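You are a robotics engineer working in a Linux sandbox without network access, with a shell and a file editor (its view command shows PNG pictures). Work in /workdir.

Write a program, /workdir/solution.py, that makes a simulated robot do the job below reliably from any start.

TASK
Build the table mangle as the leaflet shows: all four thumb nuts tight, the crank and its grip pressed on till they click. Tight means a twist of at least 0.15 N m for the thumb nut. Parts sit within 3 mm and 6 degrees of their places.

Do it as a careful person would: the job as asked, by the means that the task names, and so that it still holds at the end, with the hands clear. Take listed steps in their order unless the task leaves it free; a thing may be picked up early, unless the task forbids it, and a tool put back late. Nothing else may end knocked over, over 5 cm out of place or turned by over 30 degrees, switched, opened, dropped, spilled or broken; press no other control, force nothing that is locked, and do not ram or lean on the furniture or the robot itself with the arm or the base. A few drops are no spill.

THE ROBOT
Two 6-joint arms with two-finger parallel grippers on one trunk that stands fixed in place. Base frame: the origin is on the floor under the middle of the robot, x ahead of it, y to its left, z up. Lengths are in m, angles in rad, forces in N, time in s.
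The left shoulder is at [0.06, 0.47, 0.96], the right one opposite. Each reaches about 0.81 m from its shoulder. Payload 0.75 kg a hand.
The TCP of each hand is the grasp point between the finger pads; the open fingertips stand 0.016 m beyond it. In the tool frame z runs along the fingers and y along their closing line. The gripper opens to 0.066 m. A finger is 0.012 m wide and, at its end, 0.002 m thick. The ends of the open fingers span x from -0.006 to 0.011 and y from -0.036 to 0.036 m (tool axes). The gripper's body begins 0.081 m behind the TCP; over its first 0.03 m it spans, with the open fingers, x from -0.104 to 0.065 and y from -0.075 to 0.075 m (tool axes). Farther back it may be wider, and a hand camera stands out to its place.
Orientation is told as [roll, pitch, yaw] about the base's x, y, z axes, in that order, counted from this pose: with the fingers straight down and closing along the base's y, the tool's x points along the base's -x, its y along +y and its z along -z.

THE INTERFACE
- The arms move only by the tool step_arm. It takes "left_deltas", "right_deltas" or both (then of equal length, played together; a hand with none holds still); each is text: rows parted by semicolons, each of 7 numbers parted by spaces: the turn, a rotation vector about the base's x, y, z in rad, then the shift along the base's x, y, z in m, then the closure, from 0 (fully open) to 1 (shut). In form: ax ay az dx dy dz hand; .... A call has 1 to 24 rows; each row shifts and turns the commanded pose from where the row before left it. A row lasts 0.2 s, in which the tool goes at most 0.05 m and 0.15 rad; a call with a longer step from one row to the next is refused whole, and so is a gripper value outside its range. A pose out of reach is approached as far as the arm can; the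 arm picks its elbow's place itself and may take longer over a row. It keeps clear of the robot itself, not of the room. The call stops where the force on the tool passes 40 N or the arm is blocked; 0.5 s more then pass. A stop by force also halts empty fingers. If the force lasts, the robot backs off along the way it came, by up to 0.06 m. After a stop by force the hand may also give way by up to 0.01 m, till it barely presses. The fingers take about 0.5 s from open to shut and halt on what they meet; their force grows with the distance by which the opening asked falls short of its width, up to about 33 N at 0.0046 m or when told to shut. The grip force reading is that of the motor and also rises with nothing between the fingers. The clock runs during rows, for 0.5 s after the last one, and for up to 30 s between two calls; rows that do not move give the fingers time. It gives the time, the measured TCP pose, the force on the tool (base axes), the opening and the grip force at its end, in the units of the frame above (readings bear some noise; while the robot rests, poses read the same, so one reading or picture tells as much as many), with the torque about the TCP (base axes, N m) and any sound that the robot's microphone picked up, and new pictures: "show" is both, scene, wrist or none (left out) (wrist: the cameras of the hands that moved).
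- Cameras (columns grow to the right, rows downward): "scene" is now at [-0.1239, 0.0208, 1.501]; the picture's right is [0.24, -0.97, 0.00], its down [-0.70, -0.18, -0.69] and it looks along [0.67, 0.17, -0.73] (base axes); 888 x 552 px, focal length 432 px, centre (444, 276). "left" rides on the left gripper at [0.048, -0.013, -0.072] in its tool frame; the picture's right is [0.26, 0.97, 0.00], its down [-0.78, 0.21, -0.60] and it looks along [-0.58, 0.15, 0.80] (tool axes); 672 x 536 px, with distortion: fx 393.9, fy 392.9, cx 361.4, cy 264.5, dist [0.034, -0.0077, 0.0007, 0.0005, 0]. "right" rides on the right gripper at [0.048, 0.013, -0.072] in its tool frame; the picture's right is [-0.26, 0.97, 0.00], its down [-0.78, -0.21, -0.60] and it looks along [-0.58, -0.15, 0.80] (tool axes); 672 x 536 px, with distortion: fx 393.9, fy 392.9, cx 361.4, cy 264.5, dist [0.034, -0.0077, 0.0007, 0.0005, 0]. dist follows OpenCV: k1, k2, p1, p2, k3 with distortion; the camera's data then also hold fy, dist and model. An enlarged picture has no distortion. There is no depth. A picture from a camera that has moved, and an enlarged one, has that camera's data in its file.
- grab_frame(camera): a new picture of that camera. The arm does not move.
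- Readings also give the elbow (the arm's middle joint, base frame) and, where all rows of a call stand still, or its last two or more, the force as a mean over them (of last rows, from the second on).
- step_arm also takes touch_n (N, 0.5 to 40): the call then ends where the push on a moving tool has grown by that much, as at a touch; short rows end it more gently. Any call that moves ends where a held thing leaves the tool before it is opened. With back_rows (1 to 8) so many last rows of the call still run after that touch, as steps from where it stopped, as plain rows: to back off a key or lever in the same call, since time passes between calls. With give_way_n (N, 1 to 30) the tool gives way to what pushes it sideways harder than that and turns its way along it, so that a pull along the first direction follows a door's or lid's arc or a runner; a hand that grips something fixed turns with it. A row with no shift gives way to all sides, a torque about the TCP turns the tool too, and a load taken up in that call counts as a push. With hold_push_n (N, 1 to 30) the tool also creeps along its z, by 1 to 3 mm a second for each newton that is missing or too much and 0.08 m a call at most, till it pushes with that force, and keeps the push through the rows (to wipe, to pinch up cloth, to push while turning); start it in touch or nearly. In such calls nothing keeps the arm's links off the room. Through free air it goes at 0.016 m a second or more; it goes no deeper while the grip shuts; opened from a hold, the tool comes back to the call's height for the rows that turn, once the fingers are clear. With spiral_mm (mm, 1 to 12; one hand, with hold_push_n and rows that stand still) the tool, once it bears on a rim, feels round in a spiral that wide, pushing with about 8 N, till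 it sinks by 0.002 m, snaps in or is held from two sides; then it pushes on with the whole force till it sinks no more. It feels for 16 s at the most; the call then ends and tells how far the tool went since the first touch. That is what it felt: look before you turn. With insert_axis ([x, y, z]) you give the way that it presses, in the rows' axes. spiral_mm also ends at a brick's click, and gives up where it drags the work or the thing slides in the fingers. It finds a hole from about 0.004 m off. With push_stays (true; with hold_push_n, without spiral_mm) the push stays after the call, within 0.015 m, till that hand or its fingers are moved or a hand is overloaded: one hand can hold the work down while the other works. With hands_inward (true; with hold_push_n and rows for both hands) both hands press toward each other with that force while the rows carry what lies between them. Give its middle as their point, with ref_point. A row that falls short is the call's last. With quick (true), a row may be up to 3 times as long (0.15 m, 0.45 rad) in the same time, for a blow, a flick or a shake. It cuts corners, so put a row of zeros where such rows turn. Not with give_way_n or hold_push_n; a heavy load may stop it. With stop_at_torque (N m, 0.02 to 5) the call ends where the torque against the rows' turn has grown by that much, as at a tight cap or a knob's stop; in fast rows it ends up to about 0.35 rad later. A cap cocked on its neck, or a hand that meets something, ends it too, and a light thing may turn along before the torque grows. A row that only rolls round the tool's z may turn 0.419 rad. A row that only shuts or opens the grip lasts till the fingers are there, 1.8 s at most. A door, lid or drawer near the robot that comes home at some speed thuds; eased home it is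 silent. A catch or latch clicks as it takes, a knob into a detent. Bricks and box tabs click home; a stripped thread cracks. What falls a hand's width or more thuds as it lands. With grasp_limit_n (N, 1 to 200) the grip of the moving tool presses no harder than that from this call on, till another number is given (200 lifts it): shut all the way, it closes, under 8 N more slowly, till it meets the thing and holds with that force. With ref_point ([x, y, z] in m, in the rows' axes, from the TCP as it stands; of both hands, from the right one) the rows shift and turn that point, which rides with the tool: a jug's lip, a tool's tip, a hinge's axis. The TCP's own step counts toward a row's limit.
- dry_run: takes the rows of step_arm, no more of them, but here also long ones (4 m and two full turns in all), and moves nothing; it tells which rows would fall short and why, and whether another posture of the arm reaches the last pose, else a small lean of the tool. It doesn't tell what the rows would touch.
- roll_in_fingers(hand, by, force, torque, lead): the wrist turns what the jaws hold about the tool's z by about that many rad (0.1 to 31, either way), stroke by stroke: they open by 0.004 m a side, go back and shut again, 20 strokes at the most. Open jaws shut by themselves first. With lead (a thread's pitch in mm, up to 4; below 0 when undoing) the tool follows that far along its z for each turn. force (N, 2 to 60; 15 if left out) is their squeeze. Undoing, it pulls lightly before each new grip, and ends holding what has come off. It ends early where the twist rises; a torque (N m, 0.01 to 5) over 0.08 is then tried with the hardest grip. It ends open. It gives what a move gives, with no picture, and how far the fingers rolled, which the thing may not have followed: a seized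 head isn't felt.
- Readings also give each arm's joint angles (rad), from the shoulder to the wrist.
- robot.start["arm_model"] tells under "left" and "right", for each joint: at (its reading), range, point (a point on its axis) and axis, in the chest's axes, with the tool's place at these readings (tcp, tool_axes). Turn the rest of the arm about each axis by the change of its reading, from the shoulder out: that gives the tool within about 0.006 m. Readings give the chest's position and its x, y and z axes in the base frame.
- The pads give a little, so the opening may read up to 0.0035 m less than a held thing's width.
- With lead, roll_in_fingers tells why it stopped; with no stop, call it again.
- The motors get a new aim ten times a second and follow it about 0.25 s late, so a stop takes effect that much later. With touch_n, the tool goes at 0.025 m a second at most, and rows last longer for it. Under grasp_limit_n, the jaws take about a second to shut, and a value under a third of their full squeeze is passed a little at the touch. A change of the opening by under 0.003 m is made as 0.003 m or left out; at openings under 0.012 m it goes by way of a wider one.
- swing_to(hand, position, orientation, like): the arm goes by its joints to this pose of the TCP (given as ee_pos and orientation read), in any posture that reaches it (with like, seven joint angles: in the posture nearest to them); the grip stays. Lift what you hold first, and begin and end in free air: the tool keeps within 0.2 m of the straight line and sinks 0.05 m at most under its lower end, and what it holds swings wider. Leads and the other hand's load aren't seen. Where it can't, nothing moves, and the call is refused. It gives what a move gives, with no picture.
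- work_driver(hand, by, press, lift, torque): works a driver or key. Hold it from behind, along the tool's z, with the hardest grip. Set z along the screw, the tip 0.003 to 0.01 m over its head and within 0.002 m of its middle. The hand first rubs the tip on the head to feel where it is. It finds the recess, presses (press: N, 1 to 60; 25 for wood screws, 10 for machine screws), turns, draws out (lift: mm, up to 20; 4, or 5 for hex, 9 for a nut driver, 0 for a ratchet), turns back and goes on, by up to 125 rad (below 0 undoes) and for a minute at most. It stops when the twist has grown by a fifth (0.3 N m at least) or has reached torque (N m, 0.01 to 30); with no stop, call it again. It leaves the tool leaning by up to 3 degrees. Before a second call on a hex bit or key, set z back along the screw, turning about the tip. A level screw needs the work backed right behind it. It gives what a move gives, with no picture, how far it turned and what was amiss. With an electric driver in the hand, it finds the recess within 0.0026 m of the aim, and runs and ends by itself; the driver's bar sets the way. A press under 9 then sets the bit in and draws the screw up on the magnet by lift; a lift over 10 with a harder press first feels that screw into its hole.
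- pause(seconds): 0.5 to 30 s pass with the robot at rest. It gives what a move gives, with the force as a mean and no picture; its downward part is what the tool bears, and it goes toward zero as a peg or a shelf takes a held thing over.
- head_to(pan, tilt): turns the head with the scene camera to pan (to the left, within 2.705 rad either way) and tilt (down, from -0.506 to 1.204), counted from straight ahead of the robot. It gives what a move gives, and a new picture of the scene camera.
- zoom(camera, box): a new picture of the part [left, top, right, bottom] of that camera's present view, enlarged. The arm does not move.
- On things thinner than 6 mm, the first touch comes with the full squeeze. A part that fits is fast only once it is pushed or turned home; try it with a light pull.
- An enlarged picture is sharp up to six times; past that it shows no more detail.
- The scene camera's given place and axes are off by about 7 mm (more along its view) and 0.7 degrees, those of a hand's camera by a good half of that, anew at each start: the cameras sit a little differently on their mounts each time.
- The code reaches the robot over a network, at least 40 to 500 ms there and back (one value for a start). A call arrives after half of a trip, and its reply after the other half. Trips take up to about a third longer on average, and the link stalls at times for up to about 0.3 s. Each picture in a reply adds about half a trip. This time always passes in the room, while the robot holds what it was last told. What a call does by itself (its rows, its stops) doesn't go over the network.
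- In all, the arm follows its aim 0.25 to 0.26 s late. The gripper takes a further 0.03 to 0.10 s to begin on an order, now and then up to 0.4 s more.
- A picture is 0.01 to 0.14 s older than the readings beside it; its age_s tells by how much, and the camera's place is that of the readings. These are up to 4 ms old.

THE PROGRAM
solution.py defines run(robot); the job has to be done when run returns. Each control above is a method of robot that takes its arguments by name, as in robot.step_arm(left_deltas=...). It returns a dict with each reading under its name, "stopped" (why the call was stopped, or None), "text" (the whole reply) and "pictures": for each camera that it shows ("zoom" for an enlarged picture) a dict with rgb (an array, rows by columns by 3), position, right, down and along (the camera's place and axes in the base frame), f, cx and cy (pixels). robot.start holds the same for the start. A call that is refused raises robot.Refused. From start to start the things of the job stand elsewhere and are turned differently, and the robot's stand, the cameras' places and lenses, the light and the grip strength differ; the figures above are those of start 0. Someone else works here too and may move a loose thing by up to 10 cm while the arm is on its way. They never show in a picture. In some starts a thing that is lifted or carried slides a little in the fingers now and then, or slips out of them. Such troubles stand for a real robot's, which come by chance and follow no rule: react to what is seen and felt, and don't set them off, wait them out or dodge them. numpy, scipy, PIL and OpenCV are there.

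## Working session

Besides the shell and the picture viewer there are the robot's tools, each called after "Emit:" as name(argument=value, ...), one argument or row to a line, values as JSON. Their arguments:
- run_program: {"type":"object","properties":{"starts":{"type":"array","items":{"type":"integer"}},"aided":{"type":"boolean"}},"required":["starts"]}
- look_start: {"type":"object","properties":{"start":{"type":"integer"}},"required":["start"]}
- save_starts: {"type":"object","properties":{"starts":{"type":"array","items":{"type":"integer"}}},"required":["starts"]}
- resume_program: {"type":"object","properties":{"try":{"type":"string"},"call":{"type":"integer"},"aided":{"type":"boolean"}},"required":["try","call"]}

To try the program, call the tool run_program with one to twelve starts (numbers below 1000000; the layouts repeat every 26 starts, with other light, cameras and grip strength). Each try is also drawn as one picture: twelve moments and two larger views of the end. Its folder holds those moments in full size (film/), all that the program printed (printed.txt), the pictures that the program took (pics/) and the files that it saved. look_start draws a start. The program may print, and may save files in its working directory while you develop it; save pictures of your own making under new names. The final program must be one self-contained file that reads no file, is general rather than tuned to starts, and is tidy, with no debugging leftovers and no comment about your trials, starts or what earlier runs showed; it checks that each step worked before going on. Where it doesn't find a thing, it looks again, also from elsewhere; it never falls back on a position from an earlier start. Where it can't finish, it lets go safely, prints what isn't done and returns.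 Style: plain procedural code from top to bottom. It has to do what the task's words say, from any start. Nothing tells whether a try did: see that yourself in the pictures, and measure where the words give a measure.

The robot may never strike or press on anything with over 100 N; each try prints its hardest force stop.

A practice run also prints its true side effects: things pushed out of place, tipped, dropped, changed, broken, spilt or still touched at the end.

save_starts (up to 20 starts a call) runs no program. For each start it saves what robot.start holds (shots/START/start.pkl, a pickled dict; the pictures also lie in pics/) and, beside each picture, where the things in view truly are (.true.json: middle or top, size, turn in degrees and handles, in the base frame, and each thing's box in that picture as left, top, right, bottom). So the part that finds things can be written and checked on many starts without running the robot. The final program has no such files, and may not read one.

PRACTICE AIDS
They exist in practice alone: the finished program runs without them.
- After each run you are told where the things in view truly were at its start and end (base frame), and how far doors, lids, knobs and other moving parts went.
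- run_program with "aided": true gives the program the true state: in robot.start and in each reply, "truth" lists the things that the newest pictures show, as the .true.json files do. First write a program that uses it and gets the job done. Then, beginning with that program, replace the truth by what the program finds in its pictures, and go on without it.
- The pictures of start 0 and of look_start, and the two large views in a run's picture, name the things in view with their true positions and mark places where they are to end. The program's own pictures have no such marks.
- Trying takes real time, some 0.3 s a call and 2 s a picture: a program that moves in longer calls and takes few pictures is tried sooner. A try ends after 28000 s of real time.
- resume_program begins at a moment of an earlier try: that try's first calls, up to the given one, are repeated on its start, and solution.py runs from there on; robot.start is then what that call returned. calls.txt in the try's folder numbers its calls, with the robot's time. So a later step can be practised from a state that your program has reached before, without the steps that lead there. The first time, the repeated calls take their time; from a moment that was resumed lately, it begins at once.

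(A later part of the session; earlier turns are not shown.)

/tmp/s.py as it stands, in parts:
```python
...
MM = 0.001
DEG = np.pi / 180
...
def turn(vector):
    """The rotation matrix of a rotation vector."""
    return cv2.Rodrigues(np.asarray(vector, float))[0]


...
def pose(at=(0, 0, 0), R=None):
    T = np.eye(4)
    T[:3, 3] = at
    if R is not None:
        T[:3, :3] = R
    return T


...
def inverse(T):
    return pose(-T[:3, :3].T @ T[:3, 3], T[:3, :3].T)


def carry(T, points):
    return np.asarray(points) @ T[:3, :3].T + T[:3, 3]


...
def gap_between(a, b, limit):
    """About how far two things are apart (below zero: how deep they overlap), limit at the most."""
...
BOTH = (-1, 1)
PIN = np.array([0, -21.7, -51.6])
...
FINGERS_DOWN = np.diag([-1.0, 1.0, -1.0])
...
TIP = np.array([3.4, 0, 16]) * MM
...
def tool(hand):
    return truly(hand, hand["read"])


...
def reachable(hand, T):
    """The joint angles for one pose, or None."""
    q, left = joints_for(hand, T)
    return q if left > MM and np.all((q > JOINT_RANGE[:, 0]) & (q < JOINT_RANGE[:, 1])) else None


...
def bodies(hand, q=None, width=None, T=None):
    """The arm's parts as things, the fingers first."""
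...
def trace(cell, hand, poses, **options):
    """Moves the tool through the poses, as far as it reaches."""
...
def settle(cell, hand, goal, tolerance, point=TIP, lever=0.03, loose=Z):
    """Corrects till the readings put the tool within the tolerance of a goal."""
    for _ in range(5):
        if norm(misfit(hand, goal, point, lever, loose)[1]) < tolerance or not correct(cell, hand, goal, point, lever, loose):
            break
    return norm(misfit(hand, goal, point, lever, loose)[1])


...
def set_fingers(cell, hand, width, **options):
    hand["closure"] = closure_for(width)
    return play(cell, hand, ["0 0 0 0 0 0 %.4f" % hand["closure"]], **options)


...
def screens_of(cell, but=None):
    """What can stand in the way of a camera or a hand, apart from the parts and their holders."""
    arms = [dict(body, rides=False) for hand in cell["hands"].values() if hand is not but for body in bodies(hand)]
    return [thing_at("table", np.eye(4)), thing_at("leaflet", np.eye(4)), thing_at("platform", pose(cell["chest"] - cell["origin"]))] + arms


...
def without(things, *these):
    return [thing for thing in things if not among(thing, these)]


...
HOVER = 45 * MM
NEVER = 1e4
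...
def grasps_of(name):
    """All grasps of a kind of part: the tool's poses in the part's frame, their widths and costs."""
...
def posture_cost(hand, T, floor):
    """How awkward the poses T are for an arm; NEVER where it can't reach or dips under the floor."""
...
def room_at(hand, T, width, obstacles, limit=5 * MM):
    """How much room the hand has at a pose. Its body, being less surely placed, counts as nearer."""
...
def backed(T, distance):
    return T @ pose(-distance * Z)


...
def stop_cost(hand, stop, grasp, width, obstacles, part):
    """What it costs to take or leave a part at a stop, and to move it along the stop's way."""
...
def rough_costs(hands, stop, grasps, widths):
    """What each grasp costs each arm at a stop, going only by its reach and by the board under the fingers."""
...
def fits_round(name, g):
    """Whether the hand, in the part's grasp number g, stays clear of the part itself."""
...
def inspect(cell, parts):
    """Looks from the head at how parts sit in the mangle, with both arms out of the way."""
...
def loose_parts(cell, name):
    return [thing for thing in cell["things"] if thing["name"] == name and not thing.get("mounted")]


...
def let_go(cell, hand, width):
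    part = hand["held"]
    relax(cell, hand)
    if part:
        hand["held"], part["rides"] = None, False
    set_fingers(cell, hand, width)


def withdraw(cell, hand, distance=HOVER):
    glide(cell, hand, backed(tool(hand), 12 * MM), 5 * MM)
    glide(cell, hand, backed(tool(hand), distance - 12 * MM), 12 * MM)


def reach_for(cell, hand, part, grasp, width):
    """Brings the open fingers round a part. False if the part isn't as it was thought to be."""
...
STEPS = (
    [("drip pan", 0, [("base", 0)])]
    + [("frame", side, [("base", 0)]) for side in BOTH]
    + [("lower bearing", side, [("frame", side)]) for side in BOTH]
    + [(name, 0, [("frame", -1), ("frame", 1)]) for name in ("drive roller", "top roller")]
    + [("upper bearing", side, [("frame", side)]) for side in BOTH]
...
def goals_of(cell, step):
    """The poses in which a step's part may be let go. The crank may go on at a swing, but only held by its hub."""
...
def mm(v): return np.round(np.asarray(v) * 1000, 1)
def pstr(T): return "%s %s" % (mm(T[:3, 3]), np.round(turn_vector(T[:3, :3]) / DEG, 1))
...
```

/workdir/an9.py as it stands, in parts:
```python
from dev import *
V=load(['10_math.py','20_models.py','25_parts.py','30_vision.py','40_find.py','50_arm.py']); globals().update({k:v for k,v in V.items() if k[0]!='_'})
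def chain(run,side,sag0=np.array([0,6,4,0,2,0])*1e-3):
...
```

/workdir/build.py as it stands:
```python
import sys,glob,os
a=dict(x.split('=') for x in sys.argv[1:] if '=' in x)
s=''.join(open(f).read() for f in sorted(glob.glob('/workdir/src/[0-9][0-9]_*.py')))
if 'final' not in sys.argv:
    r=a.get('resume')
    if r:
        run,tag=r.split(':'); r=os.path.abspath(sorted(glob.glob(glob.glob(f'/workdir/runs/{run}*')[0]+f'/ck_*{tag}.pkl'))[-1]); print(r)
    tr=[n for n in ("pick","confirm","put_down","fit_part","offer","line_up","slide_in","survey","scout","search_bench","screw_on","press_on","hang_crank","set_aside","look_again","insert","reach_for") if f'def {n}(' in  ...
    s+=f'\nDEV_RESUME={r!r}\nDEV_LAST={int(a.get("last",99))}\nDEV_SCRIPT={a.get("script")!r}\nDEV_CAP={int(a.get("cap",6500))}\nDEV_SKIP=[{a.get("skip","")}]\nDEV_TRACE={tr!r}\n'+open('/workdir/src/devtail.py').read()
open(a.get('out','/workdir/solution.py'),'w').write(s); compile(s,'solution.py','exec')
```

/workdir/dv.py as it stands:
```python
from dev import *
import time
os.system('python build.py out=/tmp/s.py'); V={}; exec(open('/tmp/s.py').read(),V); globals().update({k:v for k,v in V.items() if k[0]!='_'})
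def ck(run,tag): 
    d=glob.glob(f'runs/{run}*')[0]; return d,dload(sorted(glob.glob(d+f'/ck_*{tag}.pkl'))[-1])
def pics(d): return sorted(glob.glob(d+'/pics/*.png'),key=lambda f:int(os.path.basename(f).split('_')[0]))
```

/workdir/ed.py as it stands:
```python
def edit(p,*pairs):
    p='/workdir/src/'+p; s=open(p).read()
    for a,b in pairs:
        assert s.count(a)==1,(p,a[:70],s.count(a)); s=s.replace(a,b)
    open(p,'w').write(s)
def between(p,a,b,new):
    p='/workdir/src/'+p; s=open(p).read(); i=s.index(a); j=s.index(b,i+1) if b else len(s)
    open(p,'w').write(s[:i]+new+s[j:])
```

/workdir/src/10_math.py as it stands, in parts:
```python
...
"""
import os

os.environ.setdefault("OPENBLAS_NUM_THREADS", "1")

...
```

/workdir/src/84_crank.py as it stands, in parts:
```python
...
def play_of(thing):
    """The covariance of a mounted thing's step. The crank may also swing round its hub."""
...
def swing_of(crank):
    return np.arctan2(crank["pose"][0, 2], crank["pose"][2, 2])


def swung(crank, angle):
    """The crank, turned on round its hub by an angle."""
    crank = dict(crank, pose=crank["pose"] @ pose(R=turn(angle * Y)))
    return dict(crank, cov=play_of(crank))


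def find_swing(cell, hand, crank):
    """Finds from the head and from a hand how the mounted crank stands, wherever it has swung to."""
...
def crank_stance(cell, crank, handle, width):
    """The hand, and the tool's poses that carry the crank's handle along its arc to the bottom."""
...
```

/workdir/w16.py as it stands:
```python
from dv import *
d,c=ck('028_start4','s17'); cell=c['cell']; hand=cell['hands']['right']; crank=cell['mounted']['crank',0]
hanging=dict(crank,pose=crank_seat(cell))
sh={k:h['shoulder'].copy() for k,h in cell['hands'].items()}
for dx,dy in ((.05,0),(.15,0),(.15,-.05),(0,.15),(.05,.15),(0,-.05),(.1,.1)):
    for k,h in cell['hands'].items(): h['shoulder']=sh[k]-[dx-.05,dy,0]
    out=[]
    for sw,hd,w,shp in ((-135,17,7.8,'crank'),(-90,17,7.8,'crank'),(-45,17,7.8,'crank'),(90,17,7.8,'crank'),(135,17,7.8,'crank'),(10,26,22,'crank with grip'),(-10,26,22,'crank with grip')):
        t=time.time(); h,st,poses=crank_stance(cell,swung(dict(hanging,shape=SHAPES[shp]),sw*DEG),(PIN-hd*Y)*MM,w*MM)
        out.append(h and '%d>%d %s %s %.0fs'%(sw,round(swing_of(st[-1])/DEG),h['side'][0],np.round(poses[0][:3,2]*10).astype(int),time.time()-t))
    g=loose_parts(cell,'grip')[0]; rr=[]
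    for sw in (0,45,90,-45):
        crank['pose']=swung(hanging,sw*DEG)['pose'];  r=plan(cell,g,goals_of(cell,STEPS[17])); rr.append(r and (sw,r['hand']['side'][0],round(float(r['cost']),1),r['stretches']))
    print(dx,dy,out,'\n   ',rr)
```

```bash
cd /workdir && cat ed.py && python - <<'E'
from ed import *
between('84_crank.py','def crank_stance(','    return abs(swing_of(crank)) <= tolerance','''def crank_stance(cell, crank, handle, width):
    """A hand, the crank's poses along its arc toward the bottom, and the tool's poses that carry its handle there."""
    obstacles, swing = without(cell["things"], crank) + screens_of(cell)[:3], swing_of(crank)
    for part_way, room in ((1, 2.5 * MM), (0.5, 2.5 * MM), (1, MM), (0.5, MM), (0.25, MM)):
        stages, options = [swung(crank, -share * swing) for share in np.linspace(0, part_way, 3 + int(part_way * abs(swing) / 0.1))], []
        for hand in cell["hands"].values():
            for lean in np.arange(-70, 61, 5) * DEG:
                for tilt in np.arange(0, 71, 7) * DEG:
                    R = turn(lean * Y) @ turn(tilt * X) @ turn(np.pi / 2 * Z) @ FINGERS_DOWN
                    poses = np.array([pose(carry(stage["pose"], handle) + R @ (4 * MM * Z - TIP), R) for stage in stages])
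                    options.append((posture_cost(hand, np.r_[poses, backed(poses[[0, -1]], HOVER)], 0).max() + abs(tilt - 0.5), hand, poses))
        for cost, hand, poses in sorted(options, key=lambda option: option[0]):
            if cost < NEVER and all(room_at(hand, T, width + 8 * MM, obstacles + [stage]) > room for T, stage in zip(poses, stages)):
                return hand, stages, poses
    return None, None, None


def hang_crank(cell, tolerance):
    """Turns the crank by its pin, or by its grip, till its arm points straight down. False if it doesn't get there."""
    crank = cell["mounted"]["crank", 0]
    handle, width = ((PIN - 26 * Y) * MM, 22 * MM) if ("grip", 0) in cell["mounted"] else ((PIN - 17 * Y) * MM, 7.8 * MM)
    for _ in range(5):
        hand, stages, poses = crank_stance(cell, crank, handle, width) if abs(swing_of(crank)) > tolerance else (None, None, None)
        if hand is None:
            break
        crank["cov"] = play_of(crank)
        if reach_for(cell, hand, crank, inverse(crank["pose"]) @ poses[0], width):
            opening, start = hand["width"], carry(crank["pose"], handle)
            angles = np.linspace(0, swing_of(stages[-1]) - swing_of(crank), len(stages))[1:]
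            set_fingers(cell, hand, width - 3 * MM)
            arc = [pose(carry(swung(crank, angle)["pose"], handle) - start) @ tool(hand) for angle in angles]
            trace(cell, hand, arc, contact=True)
            settle(cell, hand, arc[-1], 0.8 * MM, TIP, 0.005, Y)
            let_go(cell, hand, opening)
            crank.update(swung(crank, angles[-1]))
            withdraw(cell, hand)
        find_swing(cell, hand, crank)
''')
E
tail -5 src/84_crank.py; python w16.py
```

```text
def edit(p,*pairs):
    p='/workdir/src/'+p; s=open(p).read()
    for a,b in pairs:
        assert s.count(a)==1,(p,a[:70],s.count(a)); s=s.replace(a,b)
    open(p,'w').write(s)
def between(p,a,b,new):
    p='/workdir/src/'+p; s=open(p).read(); i=s.index(a); j=s.index(b,i+1) if b else len(s)
    open(p,'w').write(s[:i]+new+s[j:])
            let_go(cell, hand, opening)
            crank.update(swung(crank, angles[-1]))
            withdraw(cell, hand)
        find_swing(cell, hand, crank)
    return abs(swing_of(crank)) <= tolerance
0.05 0 ['-135>-101 r [ 4  5 -8] 8s', None, '-45>0 r [ 2  8 -6] 0s', '90>0 r [ 1  6 -8] 1s', '135>0 r [ 1  6 -8] 1s', '10>0 r [ 1  5 -9] 0s', '-10>0 r [ 2  5 -9] 0s'] 
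    [(0, 'r', 0.5, 1), (45, 'r', 0.2, 1), (90, 'r', 0.1, 1), (-45, 'r', 1.0, 1)]
0.15 0 ['-135>-101 r [ 8  5 -3] 1s', None, None, '90>0 r [ 7  4 -7] 0s', '135>0 r [ 7  4 -7] 0s', '10>0 r [ 6  4 -7] 0s', '-10>0 r [ 7  4 -7] 0s'] 
    [(0, 'r', 1.4, 1), (45, 'r', 0.5, 1), (90, 'r', 0.5, 1), (-45, 'r', 2.7, 1)]
0.15 -0.05 ['-135>-67 r [ 5  7 -6] 1s', '-90>-67 r [ 6  5 -7] 2s', None, '90>0 r [ 3  6 -8] 0s', '135>0 r [ 3  6 -8] 1s', '10>0 r [ 4  5 -8] 0s', '-10>0 r [ 4  5 -8] 0s'] 
    [(0, 'r', 0.8, 1), (45, 'r', 0.3, 1), (90, 'r', 0.3, 1), (-45, 'r', 1.3, 1)]
0 0.15 ['-135>-67 l [ 3  6 -7] 2s', '-90>-67 l [ 8  4 -4] 2s', None, '90>0 l [ 7  2 -6] 1s', '135>0 l [ 7  2 -6] 2s', '10>0 l [ 8  1 -6] 0s', '-10>0 l [ 8  1 -6] 0s'] 
    [(0, 'l', 0.5, 1), (45, 'l', 0.1, 1), (90, 'l', 0.1, 1), (-45, 'l', 0.4, 1)]
0.05 0.15 ['-135>-67 l [ 8  4 -4] 3s', '-90>-67 l [ 8  4 -4] 1s', None, '90>0 l [ 7  2 -6] 1s', '135>0 l [ 7  2 -6] 2s', '10>0 l [ 8  0 -6] 0s', '-10>0 l [ 8  1 -6] 0s'] 
    [(0, 'l', 0.5, 1), (45, 'l', 0.1, 1), (90, 'l', 0.1, 1), (-45, 'l', 1.0, 1)]
0 -0.05 ['-135>-67 r [ 2  6 -8] 3s', '-90>-67 r [ 1  5 -9] 3s', None, '90>0 r [-1  6 -8] 1s', '135>0 r [-1  6 -8] 1s', '10>0 r [ 0  5 -9] 0s', '-10>0 r [ 2  5 -9] 0s'] 
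    [(0, 'r', 0.6, 1), (45, 'r', 0.2, 1), (90, 'r', 0.1, 1), (-45, 'r', 0.6, 1)]
0.1 0.1 ['-135>-101 l [ 9  2 -3] 2s', None, None, '90>45 r [ 7  5 -5] 1s', '135>68 r [ 7  5 -5] 1s', '10>0 l [ 8  0 -6] 0s', '-10>0 l [ 8  0 -6] 0s'] 
    [(0, 'r', 6.5, 2), (45, 'l', 2.1, 1), (90, 'r', 1.0, 1), None]
```

```bash
cd /workdir && python - <<'E'
from ed import *
edit('84_crank.py',('''            for lean in np.arange(-70, 61, 5) * DEG:
                for tilt in np.arange(0, 71, 7) * DEG:
                    R = turn(lean * Y) @ turn(tilt * X) @ turn(np.pi / 2 * Z) @ FINGERS_DOWN
                    poses = np.array([pose(carry(stage["pose"], handle) + R @ (4 * MM * Z - TIP), R) for stage in stages])
                    options.append((posture_cost(hand, np.r_[poses, backed(poses[[0, -1]], HOVER)], 0).max() + abs(tilt - 0.5), hand, poses))
''','''            for lean, tilt, side in product(np.arange(-70, 61, 5) * DEG, np.arange(0, 71, 7) * DEG, BOTH):
                R = turn(lean * Y) @ turn(tilt * X) @ turn(side * np.pi / 2 * Z) @ FINGERS_DOWN
                poses = np.array([pose(carry(stage["pose"], handle) + R @ (4 * MM * Z - TIP), R) for stage in stages])
                options.append((posture_cost(hand, np.r_[poses, backed(poses[[0, -1]], HOVER)], 0).max() + abs(tilt - 0.5) - 0.3 * side, hand, poses))
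'''))
edit('10_math.py',('import os\n','import os\nfrom itertools import product\n'))
E
sed -i "s/np.round(poses\[0\]\[:3,2\]\*10).astype(int),/(np.round(poses[0][:3,2]*10).astype(int).tolist(),int(np.sign(poses[0][1,0]))),/; s/for sw in (0,45,90,-45):/for sw in ():/" w16.py; python w16.py
```

```text
0.05 0 ['-135>-101 r ([4, 5, -8], -1) 16s', None, '-45>0 r ([2, 8, -6], -1) 0s', '90>0 r ([1, 6, -8], -1) 1s', '135>0 r ([1, 6, -8], -1) 1s', '10>0 r ([1, 5, -9], -1) 0s', '-10>0 r ([2, 5, -9], -1) 0s'] 
    []
0.15 0 [None, None, '-45>0 r ([5, 6, -6], -1) 0s', '90>0 r ([7, 4, -7], -1) 0s', '135>0 r ([7, 4, -7], -1) 1s', '10>0 r ([6, 4, -7], -1) 0s', '-10>0 r ([7, 4, -7], -1) 0s'] 
    []
0.15 -0.05 ['-135>-101 r ([3, 6, -7], -1) 10s', None, '-45>0 r ([4, 6, -7], -1) 0s', '90>0 r ([3, 6, -8], -1) 1s', '135>0 r ([3, 6, -8], -1) 1s', '10>0 r ([4, 5, -8], -1) 0s', '-10>0 r ([4, 5, -8], -1) 0s'] 
    []
0 0.15 ['-135>-101 l ([1, 1, -10], -1) 15s', None, '-45>0 l ([4, 5, -8], 1) 0s', '90>0 l ([2, 5, -9], 1) 0s', '135>0 l ([2, 5, -9], 1) 1s', '10>0 l ([3, 5, -8], 1) 0s', '-10>0 l ([3, 5, -8], 1) 0s'] 
    []
0.05 0.15 ['-135>-101 l ([3, 1, -10], -1) 9s', None, '-45>0 l ([5, 4, -8], 1) 0s', '90>0 l ([3, 4, -9], 1) 0s', '135>0 l ([3, 4, -9], 1) 1s', '10>0 l ([3, 4, -9], 1) 0s', '-10>0 l ([4, 4, -8], 1) 0s'] 
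    []
0 -0.05 ['-135>-101 r ([0, 5, -9], -1) 19s', None, '-45>0 r ([2, 8, -6], 1) 1s', '90>0 r ([-1, 6, -8], -1) 1s', '135>0 r ([-1, 6, -8], -1) 2s', '10>0 r ([0, 5, -9], -1) 0s', '-10>0 r ([1, 5, -9], -1) 0s'] 
    []
0.1 0.1 [None, None, '-45>0 l ([7, 2, -6], 1) 1s', '90>0 l ([6, 2, -7], 1) 1s', '135>0 l ([6, 2, -7], 1) 1s', '10>0 l ([6, 1, -8], 1) 0s', '-10>0 l ([7, 1, -7], 1) 0s'] 
    []
```

```bash
cd /workdir && sed -i "s/t=time.time(); h,st,poses=crank_stance(cell,swung(dict(hanging,shape=SHAPES\[shp\]),sw\*DEG),/t=time.time(); crank.update(swung(dict(hanging,shape=SHAPES[shp]),sw*DEG)); h,st,poses=crank_stance(cell,crank,/" w16.py; python w16.py
```

```text
0.05 0 ['-135>0 r ([2, 6, -8], -1) 1s', '-90>0 r ([2, 6, -8], -1) 1s', '-45>0 r ([2, 6, -8], -1) 0s', '90>0 r ([1, 6, -8], -1) 1s', '135>0 r ([1, 6, -8], -1) 1s', '10>0 r ([1, 5, -9], -1) 0s', '-10>0 r ([2, 5, -9], -1) 0s'] 
    []
0.15 0 ['-135>-67 r ([8, 5, -4], -1) 2s', '-90>-45 r ([6, 6, -6], -1) 1s', '-45>0 r ([5, 6, -6], -1) 0s', '90>0 r ([7, 4, -7], -1) 0s', '135>0 r ([7, 4, -7], -1) 1s', '10>0 r ([6, 4, -7], -1) 0s', '-10>0 r ([7, 4, -7], -1) 0s'] 
    []
0.15 -0.05 ['-135>0 r ([5, 6, -7], -1) 1s', '-90>0 r ([5, 6, -7], -1) 0s', '-45>0 r ([4, 6, -7], -1) 0s', '90>0 r ([3, 6, -8], -1) 1s', '135>0 r ([3, 6, -8], -1) 1s', '10>0 r ([4, 5, -8], -1) 0s', '-10>0 r ([4, 5, -8], -1) 0s'] 
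    []
0 0.15 ['-135>0 l ([3, 4, -9], 1) 1s', '-90>0 l ([3, 4, -9], 1) 0s', '-45>0 l ([2, 4, -9], 1) 0s', '90>0 l ([2, 5, -9], 1) 0s', '135>0 l ([2, 5, -9], 1) 1s', '10>0 l ([3, 5, -8], 1) 0s', '-10>0 l ([3, 5, -8], 1) 0s'] 
    []
0.05 0.15 ['-135>0 l ([5, 4, -8], 1) 1s', '-90>0 l ([5, 4, -8], 1) 1s', '-45>0 l ([5, 4, -8], 1) 0s', '90>0 l ([3, 4, -9], 1) 1s', '135>0 l ([3, 4, -9], 1) 1s', '10>0 l ([3, 4, -9], 1) 0s', '-10>0 l ([4, 4, -8], 1) 0s'] 
    []
0 -0.05 ['-135>0 r ([2, 5, -9], 1) 2s', '-90>0 r ([2, 4, -9], 1) 1s', '-45>0 r ([1, 6, -8], -1) 0s', '90>0 r ([-1, 6, -8], -1) 1s', '135>0 r ([-1, 6, -8], -1) 2s', '10>0 r ([0, 5, -9], -1) 0s', '-10>0 r ([0, 5, -9], -1) 0s'] 
    []
0.1 0.1 ['-135>0 l ([7, 2, -6], 1) 2s', '-90>0 l ([7, 2, -6], 1) 1s', '-45>0 l ([7, 2, -6], 1) 1s', '90>0 l ([6, 2, -7], 1) 1s', '135>0 l ([6, 2, -7], 1) 1s', '10>0 l ([6, 1, -8], 1) 0s', '-10>0 l ([7, 1, -7], 1) 0s'] 
    []
```

```bash
cd /workdir && cat > chk.py <<'E'
import ast,sys,builtins,symtable,os,inspect
os.system('python build.py final out=/tmp/f.py')
s=open('/tmp/f.py').read(); G={}; exec(s,G)
def walk(t):
    for y in t.get_symbols():
        if y.is_global() and y.is_referenced() and y.get_name() not in G and not hasattr(builtins,y.get_name()): print('undefined',t.get_name(),y.get_name())
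        if t.get_type()=='function' and y.is_local() and not y.is_referenced() and y.get_name()[0] not in '_.' and not any(y.get_name() in [z.get_name() for z in c.get_symbols()] for c in t.get_children()): print('unused local',t.get_name(),y.get_name())
    for c in t.get_children(): walk(c)
walk(symtable.symtable(s,'f','exec'))
T=ast.parse(s); used={n.id for n in ast.walk(T) if isinstance(n,ast.Name) and isinstance(n.ctx,ast.Load)}
print('unused',[k for k in G if k not in used and k[0]!='_' and k!='run'])
for n in ast.walk(T):
    if isinstance(n,ast.Call) and isinstance(n.func,ast.Name) and inspect.isfunction(G.get(n.func.id)) and not any(isinstance(a,ast.Starred) for a in n.args) and all(k.arg for k in n.keywords):
        try: inspect.signature(G[n.func.id]).bind(*n.args,**{k.arg:0 for k in n.keywords})
        except TypeError as e: print('call',n.lineno,n.func.id,e)
print(len(s.split('\n')),'lines')
E
python chk.py; cat st.py lg.py; python lg.py 028 1400 1720 'STEP|plan|slide_to|push|seated|TEXT|STOP' | head -60
```

```text
undefined top y
undefined top x
undefined top s
undefined top t
undefined top z
undefined top back
undefined top cost
undefined top pinch
undefined top side
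undefined top name
undefined top stud
unused local outline height
unused local outline x0
unused local outline x1
unused local outline y0
unused local outline y1
unused local outline keep
unused local rod axis
unused local rod at
unused local mark normal
unused local frame_leg side
unused local pan hull
unused local finger side
unused local spins axis
unused local around axis
unused local around width
unused local around depth
unused local around cost
unused local lying_turns count
unused local edge_candidates line
unused local edge_candidates image
unused local edge_candidates tangents
unused local edge_fields blur
unused local edge_fields power
unused local search pivot
unused local search sign
unused local missing things
unused local correct chosen
unused local screens_of but
unused local without these
unused local arm_room cell
unused local joint_line hand
unused local joint_line a
unused local joint_line b
unused local travel point
unused local corners_of y
unused local corners_of z
unused local loose_parts name
unused local swing_room R
unused local find_swing views
unused local find_swing others
unused local find_swing hanging
unused local crank_stance handle
unused local crank_stance R
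unused local hang_crank start
unused local goals_of depth
unused local goals_of seat
unused local goals_of way
unused local guides_of cell
unused local rub radius
unused local rub way
unused local rub T
unused local find_in_seat way
unused local find_in_seat others
unused []
2326 lines
import sys,glob,re
for d in sorted(glob.glob(f'/workdir/runs/{sys.argv[1]}*')):
    L=open(d+'/log.txt').read().split('\n'); out=[]; cur=None
    for l in L:
        m=re.search(r'^\s*(\d+).*=== STEP (\d+)',l)
        if m: cur=[f's{m[2]}@{m[1]}']; out.append(cur); continue
        if cur is None: cur=['pre']; out.append(cur)
        for k,t in (('pick = False','pickF'),('slide_in = False','slideF'),('fit_part = False','fitF'),('PUT_DOWN','relay'),('SURVEY','survey'),('STOPPED','STOP'),('LOST','LOST'),('s None','noplan'),('Traceback','CRASH'),('seated False','unseated'),('screw_on = False','screwF'),('press_on = False','pressF'),('SLIP','slip'),('DROP','drop')):
            if k in l and not (t=='survey' and cur[0]=='pre'): cur.append(t)
    def fmt(c):
        r=[]
        for t in c[1:]:
            if r and r[-1][0]==t: r[-1][1]+=1
            else: r.append([t,1])
        return c[0]+('['+' '.join(t+(str(n) if n>1 else '') for t,n in r)+']' if r else '')
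    print(d.split('/')[-1],' '.join(map(fmt,out)),'|',L[-2][:50])
import sys,glob,re
d=glob.glob(f'/workdir/runs/{sys.argv[1]}*')[0]; a,b=int(sys.argv[2]),int(sys.argv[3]); pat=sys.argv[4] if len(sys.argv)>4 else ''
for l in open(d+'/log.txt'):
    try: n=int(l[:5])
    except: 
        if a<=n<=b: print(l.rstrip())
        continue
    if a<=n<=b and re.search(pat,l):
        l=l[:5]+l[10:].strip(); l=re.sub(r'\[\s+','[',l); l=re.sub(r'\s+\]',']',l); l=re.sub(r'\s+',' ',l); l=re.sub(r'(?<![\d])-?0\.(?!\d)','0',l); l=re.sub(r'\| \w[\w ]* 0.00/0 \[.*?\] \[.*?\]','',l)
        l=re.sub(r'\[(-?0(\.[012])? ?){3}\]','~',l); l=re.sub(r' F \[.*?\]','',l) if len(sys.argv)<6 else l; l=re.sub(r' \d+\.\ds','',l)
        print(l[:200])
1400 slide_to 4.0 True [-0.1 0.2 6.6]
1406 seated True [-23.8 -97.1 174.2] [0.3 0.1 0.2] seat [-23.7 -96.9 168.2] ~
1490 STOPPED step_arm stopped in row 17 (left hand): the held thing left the tool; the commanded pose is now the measured one
1515 === STEP 15 ('thumb nut', (1, -1)) real 1942 cpu 38
1515 plan thumb nut [-209. -329.2 0.2] [-0.1 0.3 0.6] left cost 1.0 n1 w22 z@pick [0 -6. -8.] z@stop [6. 0 -8.] goal
1535 plan thumb nut [-210.9 -327.3 41.8] [0.2 0 0.5] left cost 0.6 n1 w22 z@pick [0 -6. -8.] z@stop [6. 0 -8.] goal
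1569 slide_to 4.0 True [-0.5 -0.2 7.1]
1575 seated True [-23.6 93.4 174.3] [0 -0.2 -0.3] seat [-23.7 93.6 167.6] ~
1666 === STEP 16 ('crank', 0) real 2641 cpu 48
1666 plan crank [-20.8 -306.9 10.9] [-11.1 -84.7 -11.4] right cost 8.6 n1 w22 z@pick [3. 4. -9.] z@stop [2. 5. -8.] goal
1685 plan crank [-19.9 -308.1 53.1] [-9.1 -84.3 -11.2] right cost 2.0 n1 w22 z@pick [3. 5. -9.] z@stop [2. 5. -8.] goal
1696 slide_to 10.5 True [-0.1 -12. 0]
1699 slide_to 1.0 True [0 -2.6 0.3]
1700 push 3 [-3. -123.3 89.1] [3. -3. -7.]
1701 push 6 [-4.5 -120.7 90.1] [0 -6. -7.]
1702 push 9 [-4.8 -119.9 90.5] [2. -9. -9.]
1703 push 12 [-4.8 -119.2 90.6] [8. -7. -8.]
1704 push 15 [-4.7 -118.6 90.9] [-1. -19. -8.]
1705 TEXT step_arm heard: snap
1705 push 18 [-3.9 -116.9 92.2] [15. -5. -7.] snap
1711 seated True [0.2 -114.4 76.6] [0 -93. -0.2] seat [0.5 -114.9 76.4] ~
1711 === STEP 17 ('grip', 0) real 2779 cpu 58
1711 plan grip [-99. -266.8 11.1] [0.1 0.1 -17.1] right cost 1.1 n1 w22 z@pick [-1. 5. -8.] z@stop [3. 5. -8.] goal
```

```bash
cd /workdir && python build.py cap=7000 && tail -3 solution.py
```

```text
    finally:
        dlog("END real %.0f cpu %.0f" % (time.time() - DEV["t0"], time.process_time())); pickle.dump(DEV["moves"], open("moves.pkl", "wb"))
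        if cell: dsave(cell, "end", index=DEV.get("index", 0))
```

Emit:
run_program(
  starts=[105,107,116,127],
)

```text
start 105: the program ran to its end; ended at 2943 s after 1800 calls; force stops 12, the hardest at 40 N; side effects: mangle grip is still touched; picture: runs/029_start105/film.png
truly, at the start (base frame, m): drip pan middle [0.468, -0.075, 0.76], turned -90.0 degrees; side frame middle [0.463, 0.405, 0.829], turned -90.0 degrees; lower bearing middle [0.242, 0.323, 0.761], turned -5.0 degrees; upper bearing middle [0.26, 0.409, 0.766], turned -110.0 degrees; rubber buffer middle [0.256, -0.12, 0.759], turned 33.0 degrees; side frame middle [0.463, 0.48, 0.829], turned -90.0 degrees; lower bearing middle [0.358, 0.48, 0.761], turned -90.0 degrees; upper bearing middle [0.312, 0.457, 0.766], turned 91.0 degrees; rubber buffer middle [0.232, -0.211, 0.759], turned 78.0 degrees; drive roller middle [0.267, 0.141, 0.774], turned 0.0 degrees; top roller middle [0.337, 0.15, 0.774], turned 0.0 degrees; top bar middle [0.378, 0.33, 0.763], turned 0.0 degrees; thumb nut middle [0.283, -0.02, 0.757], turned -90.0 degrees; thumb nut middle [0.242, -0.044, 0.757], turned -9.0 degrees; thumb nut middle [0.278, -0.167, 0.757], turned 65.0 degrees; thumb nut middle [0.324, -0.184, 0.757], turned 119.0 degrees
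truly, at the end (base frame, m): drip pan middle [0.458, 0.154, 0.776], turned -90.0 degrees; side frame middle [0.458, 0.249, 0.845], turned -90.0 degrees; lower bearing middle [0.458, 0.249, 0.813], turned 90.0 degrees; upper bearing middle [0.458, 0.059, 0.883], turned 90.0 degrees; rubber buffer middle [0.459, 0.249, 0.899], turned 90.0 degrees; side frame middle [0.458, 0.06, 0.845], turned -90.0 degrees; lower bearing middle [0.458, 0.059, 0.813], turned 90.0 degrees; upper bearing middle [0.458, 0.249, 0.883], turned 90.0 degrees; rubber buffer middle [0.459, 0.06, 0.899], turned 90.0 degrees; drive roller middle [0.458, 0.146, 0.826], turned 180.0 degrees; top roller middle [0.458, 0.156, 0.866], turned 0.0 degrees; top bar middle [0.459, 0.155, 0.922], turned -90.0 degrees; thumb nut middle [0.482, 0.06, 0.924], turned -54.0 degrees; thumb nut middle [0.482, 0.249, 0.924], turned -23.0 degrees; thumb nut middle [0.434, 0.06, 0.924], turned 62.0 degrees; thumb nut middle [0.434, 0.249, 0.924], turned 115.0 degrees
CRASH Refused('row 1 steps farther than a row can; nothing moved')

start 107: the program ran to its end; ended at 99 s after 39 calls; force stops 0; side effects: mangle pan is still touched; picture: runs/029_start107/film.png
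truly, at the start (base frame, m): drip pan middle [0.468, 0.025, 0.76], turned -90.0 degrees; side frame middle [0.463, 0.505, 0.829], turned -90.0 degrees; lower bearing middle [0.256, 0.616, 0.761], turned -127.0 degrees; upper bearing middle [0.278, 0.505, 0.766], turned -90.0 degrees; rubber buffer middle [0.368, -0.045, 0.759], turned -7.0 degrees; side frame middle [0.463, 0.58, 0.829], turned -90.0 degrees; lower bearing middle [0.39, 0.609, 0.761], turned -55.0 degrees; upper bearing middle [0.373, 0.555, 0.766], turned -85.0 degrees; rubber buffer middle [0.325, -0.008, 0.759], turned -145.0 degrees; drive roller middle [0.267, 0.24, 0.774], turned 0.0 degrees; top roller middle [0.337, 0.25, 0.774], turned 0.0 degrees; top bar middle [0.378, 0.43, 0.763], turned 0.0 degrees; thumb nut middle [0.239, -0.09, 0.757], turned 75.0 degrees; thumb nut middle [0.373, 0.063, 0.757], turned -62.0 degrees; thumb nut middle [0.283, -0.032, 0.757], turned -90.0 degrees; thumb nut middle [0.385, -0.095, 0.757], turned 128.0 degrees
truly, at the end (base frame, m): drip pan middle [0.469, 0.025, 0.802], turned -90.0 degrees; side frame middle [0.463, 0.505, 0.829], turned -90.0 degrees; upper bearing middle [0.278, 0.505, 0.766], turned -90.0 degrees; rubber buffer middle [0.368, -0.045, 0.759], turned -7.0 degrees; side frame middle [0.463, 0.58, 0.829], turned -90.0 degrees; upper bearing middle [0.373, 0.555, 0.766], turned -85.0 degrees; rubber buffer middle [0.325, -0.008, 0.759], turned -145.0 degrees; drive roller middle [0.267, 0.24, 0.774], turned 0.0 degrees; top roller middle [0.337, 0.25, 0.774], turned 0.0 degrees; top bar middle [0.378, 0.43, 0.763], turned 0.0 degrees; thumb nut middle [0.239, -0.09, 0.757], turned 75.0 degrees; thumb nut middle [0.373, 0.063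, 0.757], turned -62.0 degrees; thumb nut middle [0.283, -0.032, 0.757], turned -90.0 degrees; thumb nut middle [0.385, -0.095, 0.757], turned 128.0 degrees; crank middle [0.51, -0.107, 0.758], turned 177.0 degrees; crank grip middle [0.381, -0.003, 0.761], turned 114.0 degrees
Not done from 0 ('drip pan', 0)

start 116: the program ran to its end; ended at 116 s after 38 calls; force stops 0; side effects: none; picture: runs/029_start116/film.png
truly, at the start (base frame, m): drip pan middle [0.568, -0.075, 0.76], turned -90.0 degrees; side frame middle [0.563, 0.405, 0.829], turned -90.0 degrees; lower bearing middle [0.338, 0.336, 0.761], turned 168.0 degrees; upper bearing middle [0.378, 0.405, 0.766], turned -90.0 degrees; rubber buffer middle [0.453, -0.052, 0.759], turned 67.0 degrees; side frame middle [0.563, 0.48, 0.829], turned -90.0 degrees; lower bearing middle [0.641, 0.413, 0.756], turned -38.0 degrees; upper bearing middle [0.405, 0.456, 0.766], turned -29.0 degrees; rubber buffer middle [0.422, -0.16, 0.759], turned -106.0 degrees; drive roller middle [0.367, 0.14, 0.774], turned 0.0 degrees; top roller middle [0.437, 0.15, 0.774], turned 0.0 degrees; top bar middle [0.478, 0.33, 0.763], turned 0.0 degrees; thumb nut middle [0.37, -0.033, 0.757], turned -110.0 degrees; thumb nut middle [0.35, -0.107, 0.757], turned -38.0 degrees; thumb nut middle [0.463, -0.197, 0.757], turned 42.0 degrees; thumb nut middle [0.383, -0.188, 0.757], turned -90.0 degrees
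truly, at the end (base frame, m): drip pan middle [0.568, -0.075, 0.76], turned -90.0 degrees; side frame middle [0.563, 0.405, 0.829], turned -90.0 degrees; lower bearing middle [0.338, 0.336, 0.761], turned 168.0 degrees; upper bearing middle [0.378, 0.405, 0.766], turned -90.0 degrees; rubber buffer middle [0.453, -0.052, 0.759], turned 67.0 degrees; side frame middle [0.563, 0.48, 0.829], turned -90.0 degrees; lower bearing middle [0.641, 0.413, 0.756], turned -38.0 degrees; upper bearing middle [0.405, 0.456, 0.766], turned -29.0 degrees; rubber buffer middle [0.422, -0.16, 0.759], turned -106.0 degrees; drive roller middle [0.367, 0.14, 0.774], turned 0.0 degrees; top roller middle [0.437, 0.15, 0.774], turned 0.0 degrees; top bar middle [0.478, 0.33, 0.763], turned 0.0 degrees; thumb nut middle [0.37, -0.033, 0.757], turned -110.0 degrees; thumb nut middle [0.35, -0.107, 0.757], turned -38.0 degrees; thumb nut middle [0.463, -0.197, 0.757], turned 42.0 degrees; thumb nut middle [0.383, -0.188, 0.757], turned -90.0 degrees
Not done from 0 ('drip pan', 0)

start 127: the program ran to its end; ended at 789 s after 533 calls; force stops 4, the hardest at 40 N; side effects: mangle press is still touched; picture: runs/029_start127/film.png
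truly, at the start (base frame, m): drip pan middle [0.518, -0.125, 0.76], turned -90.0 degrees; side frame middle [0.513, 0.355, 0.829], turned -90.0 degrees; lower bearing middle [0.377, 0.37, 0.761], turned -120.0 degrees; upper bearing middle [0.437, 0.354, 0.766], turned -83.0 degrees; rubber buffer middle [0.33, -0.268, 0.759], turned -89.0 degrees; side frame middle [0.513, 0.43, 0.829], turned -90.0 degrees; lower bearing middle [0.442, 0.415, 0.761], turned 135.0 degrees; upper bearing middle [0.296, 0.447, 0.766], turned -123.0 degrees; rubber buffer middle [0.396, -0.226, 0.759], turned 42.0 degrees; drive roller middle [0.317, 0.091, 0.774], turned 0.0 degrees; top roller middle [0.387, 0.1, 0.774], turned 0.0 degrees; top bar middle [0.428, 0.28, 0.763], turned 0.0 degrees; thumb nut middle [0.373, -0.054, 0.757], turned -103.0 degrees; thumb nut middle [0.371, -0.173, 0.757], turned 163.0 degrees; thumb nut middle [0.619, -0.244, 0.747], turned 162.0 degrees; thumb nut middle [0.29, -0.084, 0.757], turned 5.0 degrees
truly, at the end (base frame, m): drip pan middle [0.509, 0.102, 0.776], turned -90.0 degrees; side frame middle [0.508, 0.005, 0.845], turned -90.0 degrees; lower bearing middle [0.507, 0.195, 0.814], turned -90.0 degrees; upper bearing middle [0.437, 0.354, 0.766], turned -83.0 degrees; rubber buffer middle [0.33, -0.268, 0.759], turned -89.0 degrees; side frame middle [0.507, 0.196, 0.845], turned -90.0 degrees; lower bearing middle [0.508, 0.005, 0.813], turned 90.0 degrees; upper bearing middle [0.296, 0.447, 0.766], turned -123.0 degrees; rubber buffer middle [0.396, -0.226, 0.759], turned 42.0 degrees; drive roller middle [0.507, 0.091, 0.826], turned 0.0 degrees; top roller middle [0.507, 0.108, 0.895], turned 3.0 degrees; top bar middle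 [0.428, 0.28, 0.763], turned 0.0 degrees; thumb nut middle [0.373, -0.054, 0.757], turned -103.0 degrees; thumb nut middle [0.371, -0.173, 0.757], turned 163.0 degrees; thumb nut middle [0.619, -0.244, 0.747], turned 162.0 degrees; thumb nut middle [0.29, -0.084, 0.757], turned 5.0 degrees
Not done from 6 ('top roller', 0)
```

```bash
cd /workdir && python st.py 029; python lg.py 029_start107 0 60 | cut -c1-190 | tail -40; python lg.py 029_start116 0 60 | cut -c1-190 | tail -40
```

```text
029_start105 pre s0@24[unseated fitF] s1@170 s2@208 s3@241 s4@278 s5@318 s6@380[unseated fitF] s7@496 s8@533 s9@573[relay] s10@656[relay] s11@751 s12@804 s13@925 s14@1018 s15@1130 s16@1217[STOP pressF slideF STOP3 slideF fitF relay STOP pressF slideF STOP pressF slideF fitF relay] s17@1508[slideF STOP3 slideF STOP fitF STOP LOST STOP LOST4 STOP LOST CRASH] | 1799 2943  END real 5386 cpu 287
029_start107 pre s0@23[noplan6] |   39   98  END real 156 cpu 37
029_start116 pre s0@23[noplan6] |   38  115  END real 161 cpu 34
029_start127 pre s0@24 s1@107 s2@157 s3@191 s4@228 s5@259 s6@321[unseated fitF STOP fitF STOP fitF unseated fitF unseated fitF STOP2 fitF] |  533  789  END real 1114 cpu 101
 17 mount True [0.9 1.3 4.2] [-0.3 0.3 -0.1]
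 18 look l [5.8 -13.3 -1.7] [-0.9 -3.1 2.4]
 18 SCOUT
 19 move l 13 by [168.7 177.7 -13.6] miss [0.2 -0.2 -2.3]
 20 look l [0.7 4.4 -1.5] [2.1 -2.6 -0.8]
 20 SCOUT
 22 move l 25 by [-5.1 -274.3 -20.7] miss [0.6 1. 1.7]
 23 look l [-1.4 -2.8 6.1] [-1.2 1.1 0.2]
 23 origin [464.7 238.8 751.7]
 23 === STEP 0 ('drip pan', 0) real 131 cpu 35
 23 plan drip pan [8.7 -225.4 -0.4] ~ left cost 0.2 n1 w1 z@pick [0 -2. -10.] z@stop [0 -2. -10.] goal
 23 PICK
 23 REACH_FOR
 24 fingers 66.0 -> 66.1 0.0
 26 move l 26 by [-25. -335.2 -128.] miss [-0.8 0.4 -0.3]
 26 CONFIRM
 28 look l [-1.4 -9.1 5.9] [-2.1 1.7 0.7] | drip pan 0.67/424 [1.7 0.2 -0.2] [0.5 0 0.4]
 28 confirm = True
 29 fingers 15.4 -> 15.7 0.1
 30 move l 6 by [3.6 2.3 -32.2] miss [0.2 0.3 -1.]
 32 look l [-0.6 -0.1 -0.4] [-0.3 0.1 0.2] | drip pan 0.64/317 ~ ~
 33 move l 3 by [0.5 -3.2 -14.3] miss [0.2 0.9 0.5]
 35 look l [0.2 -0.3 -0.5] ~ | drip pan 0.57/287 ~ ~
 35 reach_for = True
 36 fingers 0.0 -> 2.3 28.2
 37 move l 8 by [0 0 45.] miss [-0.6 0.8 -2.1]
 39 look l [-0.6 0.1 1.7] [-0.1 0.1 -0.3] | held 0.66/197 [-0.2 -0.4 0.3] [1.9 -0.1 -0.2]
 39 pick = True
 39 plan drip pan [8.9 -224.6 43.6] [0.6 2.1 0] None
 39 SET_ASIDE
 39 plan drip pan [8.9 -224.6 43.6] [0.6 2.1 0] None
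 39 SET_ASIDE
 39 plan drip pan [8.9 -224.6 43.6] [0.6 2.1 0] None
 39 SET_ASIDE
 39 plan drip pan [8.9 -224.6 43.6] [0.6 2.1 0] None
 39 SET_ASIDE
 39 plan drip pan [8.9 -224.6 43.6] [0.6 2.1 0] None
 39 SET_ASIDE
 39 plan drip pan [8.9 -224.6 43.6] [0.6 2.1 0] None
 39 END real 156 cpu 37
 23 === STEP 0 ('drip pan', 0) real 128 cpu 31
 23 plan drip pan [8.4 -224.5 -0.4] [0.5 0.4 0.4] None
 23 LOOK_AGAIN
 23 SCOUT
 25 move l 27 by [-355.5 394.4 119.6] miss [0.2 -0.7 -0.4]
 27 move r 22 by [183.3 395.9 -181.4] miss [0.4 0.1 1.8]
 28 look r [1.2 0.7 -1.3] [-0.1 -0.5 0.1]
 28 found drip pan [8.3 -225.1 -0.1] [1. 0 180.] r0.53
 28 find missing []
 28 plan drip pan [8.3 -225.1 -0.1] [1. 0 180.] None
 28 LOOK_AGAIN
 28 SCOUT
 29 move r 2 by [-1.7 -1.4 -0.3] miss [0.1 -0.4 -1.9]
 30 look r ~ ~
 30 found drip pan [8.7 -225.5 -0.3] [0.9 0.6 179.6] r0.56
 30 find missing []
 30 plan drip pan [8.7 -225.5 -0.3] [0.9 0.6 179.6] None
 30 LOOK_AGAIN
 30 SCOUT
 31 move r 2 by [0.2 0.3 1.8] miss [0.1 0.3 -0.3]
 32 look r [0.2 0.4 0.2] ~
 32 found drip pan [8.6 -225.7 -0.1] [-0.1 0.2 178.6] r0.44
 32 find missing []
 32 plan drip pan [8.6 -225.7 -0.1] [-0.1 0.2 178.6] None
 32 LOOK_AGAIN
 32 SCOUT
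 33 move r 2 by [-0.5 -0.9 0.3] miss [0.5 -0.4 1.6]
 34 look r [-0.6 -0.6 0] ~
 34 found drip pan [8.9 -225. -0.1] [0.8 -0.3 180.] r0.54
 34 find missing []
 34 plan drip pan [8.9 -225. -0.1] [0.8 -0.3 180.] None
 34 LOOK_AGAIN
 34 SCOUT
 35 move r 2 by [0.4 1.6 -1.6] miss [-0.2 0.8 2.4]
 36 look r [0.5 0.3 -0.3] ~
 36 found drip pan [8.8 -225. -0.1] [0.9 -0.1 180.] r0.54
 36 find missing []
 36 plan drip pan [8.8 -225. -0.1] [0.9 -0.1 180.] None
 38 move r 22 by [-182.8 -395.4 179.5] miss [0.4 1.4 0.1]
 38 END real 161 cpu 34
```

```bash
cd /workdir && cat > w18.py <<'E'
from dv import *
for run,tag in (('029_start107','end'),('029_start116','s00')):
    d,c=ck(run,tag); cell=c['cell']; part=loose_parts(cell,'drip pan')[0]; goals=goals_of(cell,STEPS[0])
    hands=list(cell['hands'].values()); obstacles=without(cell["things"], part) + screens_of(cell)[:3]
    print(run,'base',pstr(cell['mounted']['base',0]['pose']))
    holder=[h for h in hands if h['held']]
    if holder:
        h=holder[0]; g=inverse(h['grasp']); print(pstr(g))
        for goal in goals:
            print(rough_costs([h],goal,g[None],np.array([h['pinch']])), stop_cost(h,goal,g,h['pinch'],obstacles,[]))
            T=goal['pose']@g
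            for b in bodies(h,reachable(h,T),h['pinch']+6.5*MM,T)[:5] if reachable(h,T) is not None else []:
                print('  ',b['name'],[(o['name'],round(gap_between(b,o,5*MM)*1000,1)) for o in obstacles if gap_between(b,o,5*MM)<5*MM])
    else:
        G,W,O=grasps_of('drip pan'); start=dict(pose=part['pose'],way=Z,travel=HOVER,cost=0)
        a=rough_costs(hands,start,G,W); b=np.min([rough_costs(hands,g,G,W) for g in goals],0)
        print((a<NEVER).sum(1),(b<NEVER).sum(1),((a+b)<NEVER).sum(1))
        for arm,g in sorted(zip(*np.nonzero(a+b<NEVER)),key=lambda k:(a+b)[k])[:12]:
            h=hands[arm]; print(arm,g,round((a+b)[arm,g],1),np.round(G[g][:3,2],1),mm(carry(G[g],TIP)),fits_round('drip pan',g),stop_cost(h,start,G[g],W[g],obstacles,[part]),[stop_cost(h,q,G[g],W[g],obstacles,[dict(part,pose=q['pose'])]) for q in goals])
E
python w18.py
```

```text
029_start107 base [0. 0. 0.] [0. 0. 0.]
[-48.4  -0.1  22.8] [121.1 121.   -8.8]
[[0.1]] 10000.0
   left finger []
   right finger [('base', np.float64(0.4))]
   palm []
   wrist []
   forearm []
[[0.2]] 10000.0
   left finger []
   right finger [('base', np.float64(0.4))]
   palm [('leaflet', np.float64(-9.7))]
   wrist []
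   forearm []
029_start116 base [0. 0. 0.] [0. 0. 0.]
[ 3 73] [334   0] [3 0]
0 301 1.6 [ 0.  -0.8 -0.6] [-48.3  53.5   8.7] False 10000.0 [10000.0, 10000.0]
0 949 1.9 [ 0.8  0.  -0.6] [-23.5  77.3   8.7] False 10000.0 [10000.0, 10000.0]
0 346 2.2 [ 0.  -0.6 -0.8] [-48.3  53.7   8.5] False 10000.0 [10000.0, 10000.0]
```

```bash
cd /workdir && python lg.py 029_start127 320 540 'STEP|plan|slide_to|seated|TEXT|STOP|inspect|rub|fit_part|pick =|fingers|insert' | cut -c1-190
```

```text
 321 inspect drive roller 0.77 ~ at [0 -9.9 76.]
 321 seated True [0.1 0.1 76.] [-0.1 -0.5 -0.2] seat [0.1 0.3 76.1] ~
 321 fit_part = True
 321 === STEP 6 ('top roller', 0) real 694 cpu 69
 321 plan top roller [-120.9 -0.3 24.1] ~ left cost 0.1 n1 w40 z@pick [0 0 -10.] z@stop [3. 0 -10.] goal
 322 fingers 66.0 -> 66.1 0.1
 327 fingers 54.0 -> 53.9 0.0
 339 fingers 0.0 -> 39.5 32.6
 342 pick = True
 342 plan top roller [-121. -0.4 64.4] [0.3 1. 0.5] left cost 0.2 n1 w40 z@pick [0 0 -10.] z@stop [5. 0 -9.] goal
 355 slide_to 44.0 True [-0.3 1.1 44.5]
 359 slide_to 6.0 True [-0.5 2.3 5.9]
 367 slide_to -1.5 True [0 -0.6 1.6]
 367 insert = True
 369 fingers 54.0 -> 54.2 0.0
 377 inspect top roller 0.84 ~ at [0.4 -2.1 115.9]
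 377 seated False [0.4 -2.1 115.9] ~ seat [0 0.4 116.1] ~
 377 fit_part = False
 377 plan top roller [0.4 -2.1 115.9] ~ left cost 0.2 n1 w40 z@pick [3. 0 -10.] z@stop [3. 0 -10.] goal
 378 fingers 66.0 -> 66.1 0.2
 383 fingers 54.0 -> 53.9 0.1
 398 fingers 0.0 -> 39.5 32.9
 401 pick = True
 401 plan top roller [-0.6 3.3 156.1] [1.3 2.4 0.3] left cost 0.2 n1 w40 z@pick [2. 0 -10.] z@stop [3. 0 -10.] goal
 402 STOPPED step_arm stopped in row 6 (left hand): the force on the tool passed its limit at 40 N (the readings are from after the stop); the commanded pose is now the measured one
 402 insert = False
 402 fit_part = False
 402 plan top roller [-0.7 1.1 171.8] [1.2 1.9 0.8] left cost 0.2 n1 w40 z@pick [2. 0 -10.] z@stop [3. 0 -10.] goal
 403 STOPPED step_arm stopped in row 3 (left hand): the force on the tool passed its limit at 40 N (the readings are from after the stop); the commanded pose is now the measured one
 403 insert = False
 403 fit_part = False
 403 plan top roller [-4. 4.4 164.7] [1.7 2.3 0.9] left cost 0.2 n1 w40 z@pick [2. 0 -10.] z@stop [3. 0 -10.] goal
 423 slide_to 44.0 True [0.6 1.1 41.5]
 427 slide_to 6.0 True [0.6 -0.3 6.]
 435 slide_to -1.5 True [-0.2 3.6 1.7]
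 435 insert = True
 437 fingers 54.0 -> 53.6 0.0
 445 inspect top roller 0.85 ~ at [0.4 4.3 115.8]
 445 seated False [0.4 4.3 115.8] ~ seat [0.1 0.5 116.1] ~
 445 fit_part = False
 445 plan top roller [0.4 4.3 115.8] ~ left cost 0.2 n1 w40 z@pick [3. 0 -10.] z@stop [3. 0 -10.] goal
 446 fingers 66.0 -> 66.1 0.1
 451 fingers 54.0 -> 53.9 0.0
 466 fingers 0.0 -> 39.5 32.9
 469 pick = True
 469 plan top roller [-0.8 5.3 174.4] [0 2. 1.] left cost 0.1 n1 w40 z@pick [2. 0 -10.] z@stop [3. 0 -10.] goal
 487 slide_to 44.0 True [-0.1 1.6 41.6]
 491 slide_to 6.0 True [0 3.7 5.1]
 499 slide_to -1.5 True [0.5 -1.8 0.6]
 499 insert = True
 501 fingers 54.0 -> 53.6 0.1
 509 inspect top roller 0.87 ~ at [0.7 -1.4 115.8]
 509 seated False [0.7 -1.4 115.8] ~ seat [0.2 0.5 116.1] ~
 509 fit_part = False
 509 plan top roller [0.7 -1.4 115.8] ~ left cost 0.2 n1 w40 z@pick [3. 0 -10.] z@stop [3. 0 -10.] goal
 510 fingers 66.0 -> 66.1 0.1
 515 fingers 54.0 -> 53.9 0.0
 529 fingers 0.0 -> 39.5 32.8
 530 STOPPED step_arm stopped in row 14 (left hand): the force on the tool passed its limit at 40 N (the readings are from after the stop); the commanded pose is now the measured one
 532 pick = True
 532 plan top roller [-0.7 6.6 152.7] [1.2 1.7 0.2] left cost 0.2 n1 w40 z@pick [2. 0 -10.] z@stop [5. 0 -9.] goal
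 533 STOPPED step_arm stopped in row 4 (left hand): the force on the tool passed its limit at 40 N (the readings are from after the stop); the commanded pose is now the measured one
 533 insert = False
 533 fit_part = False
```

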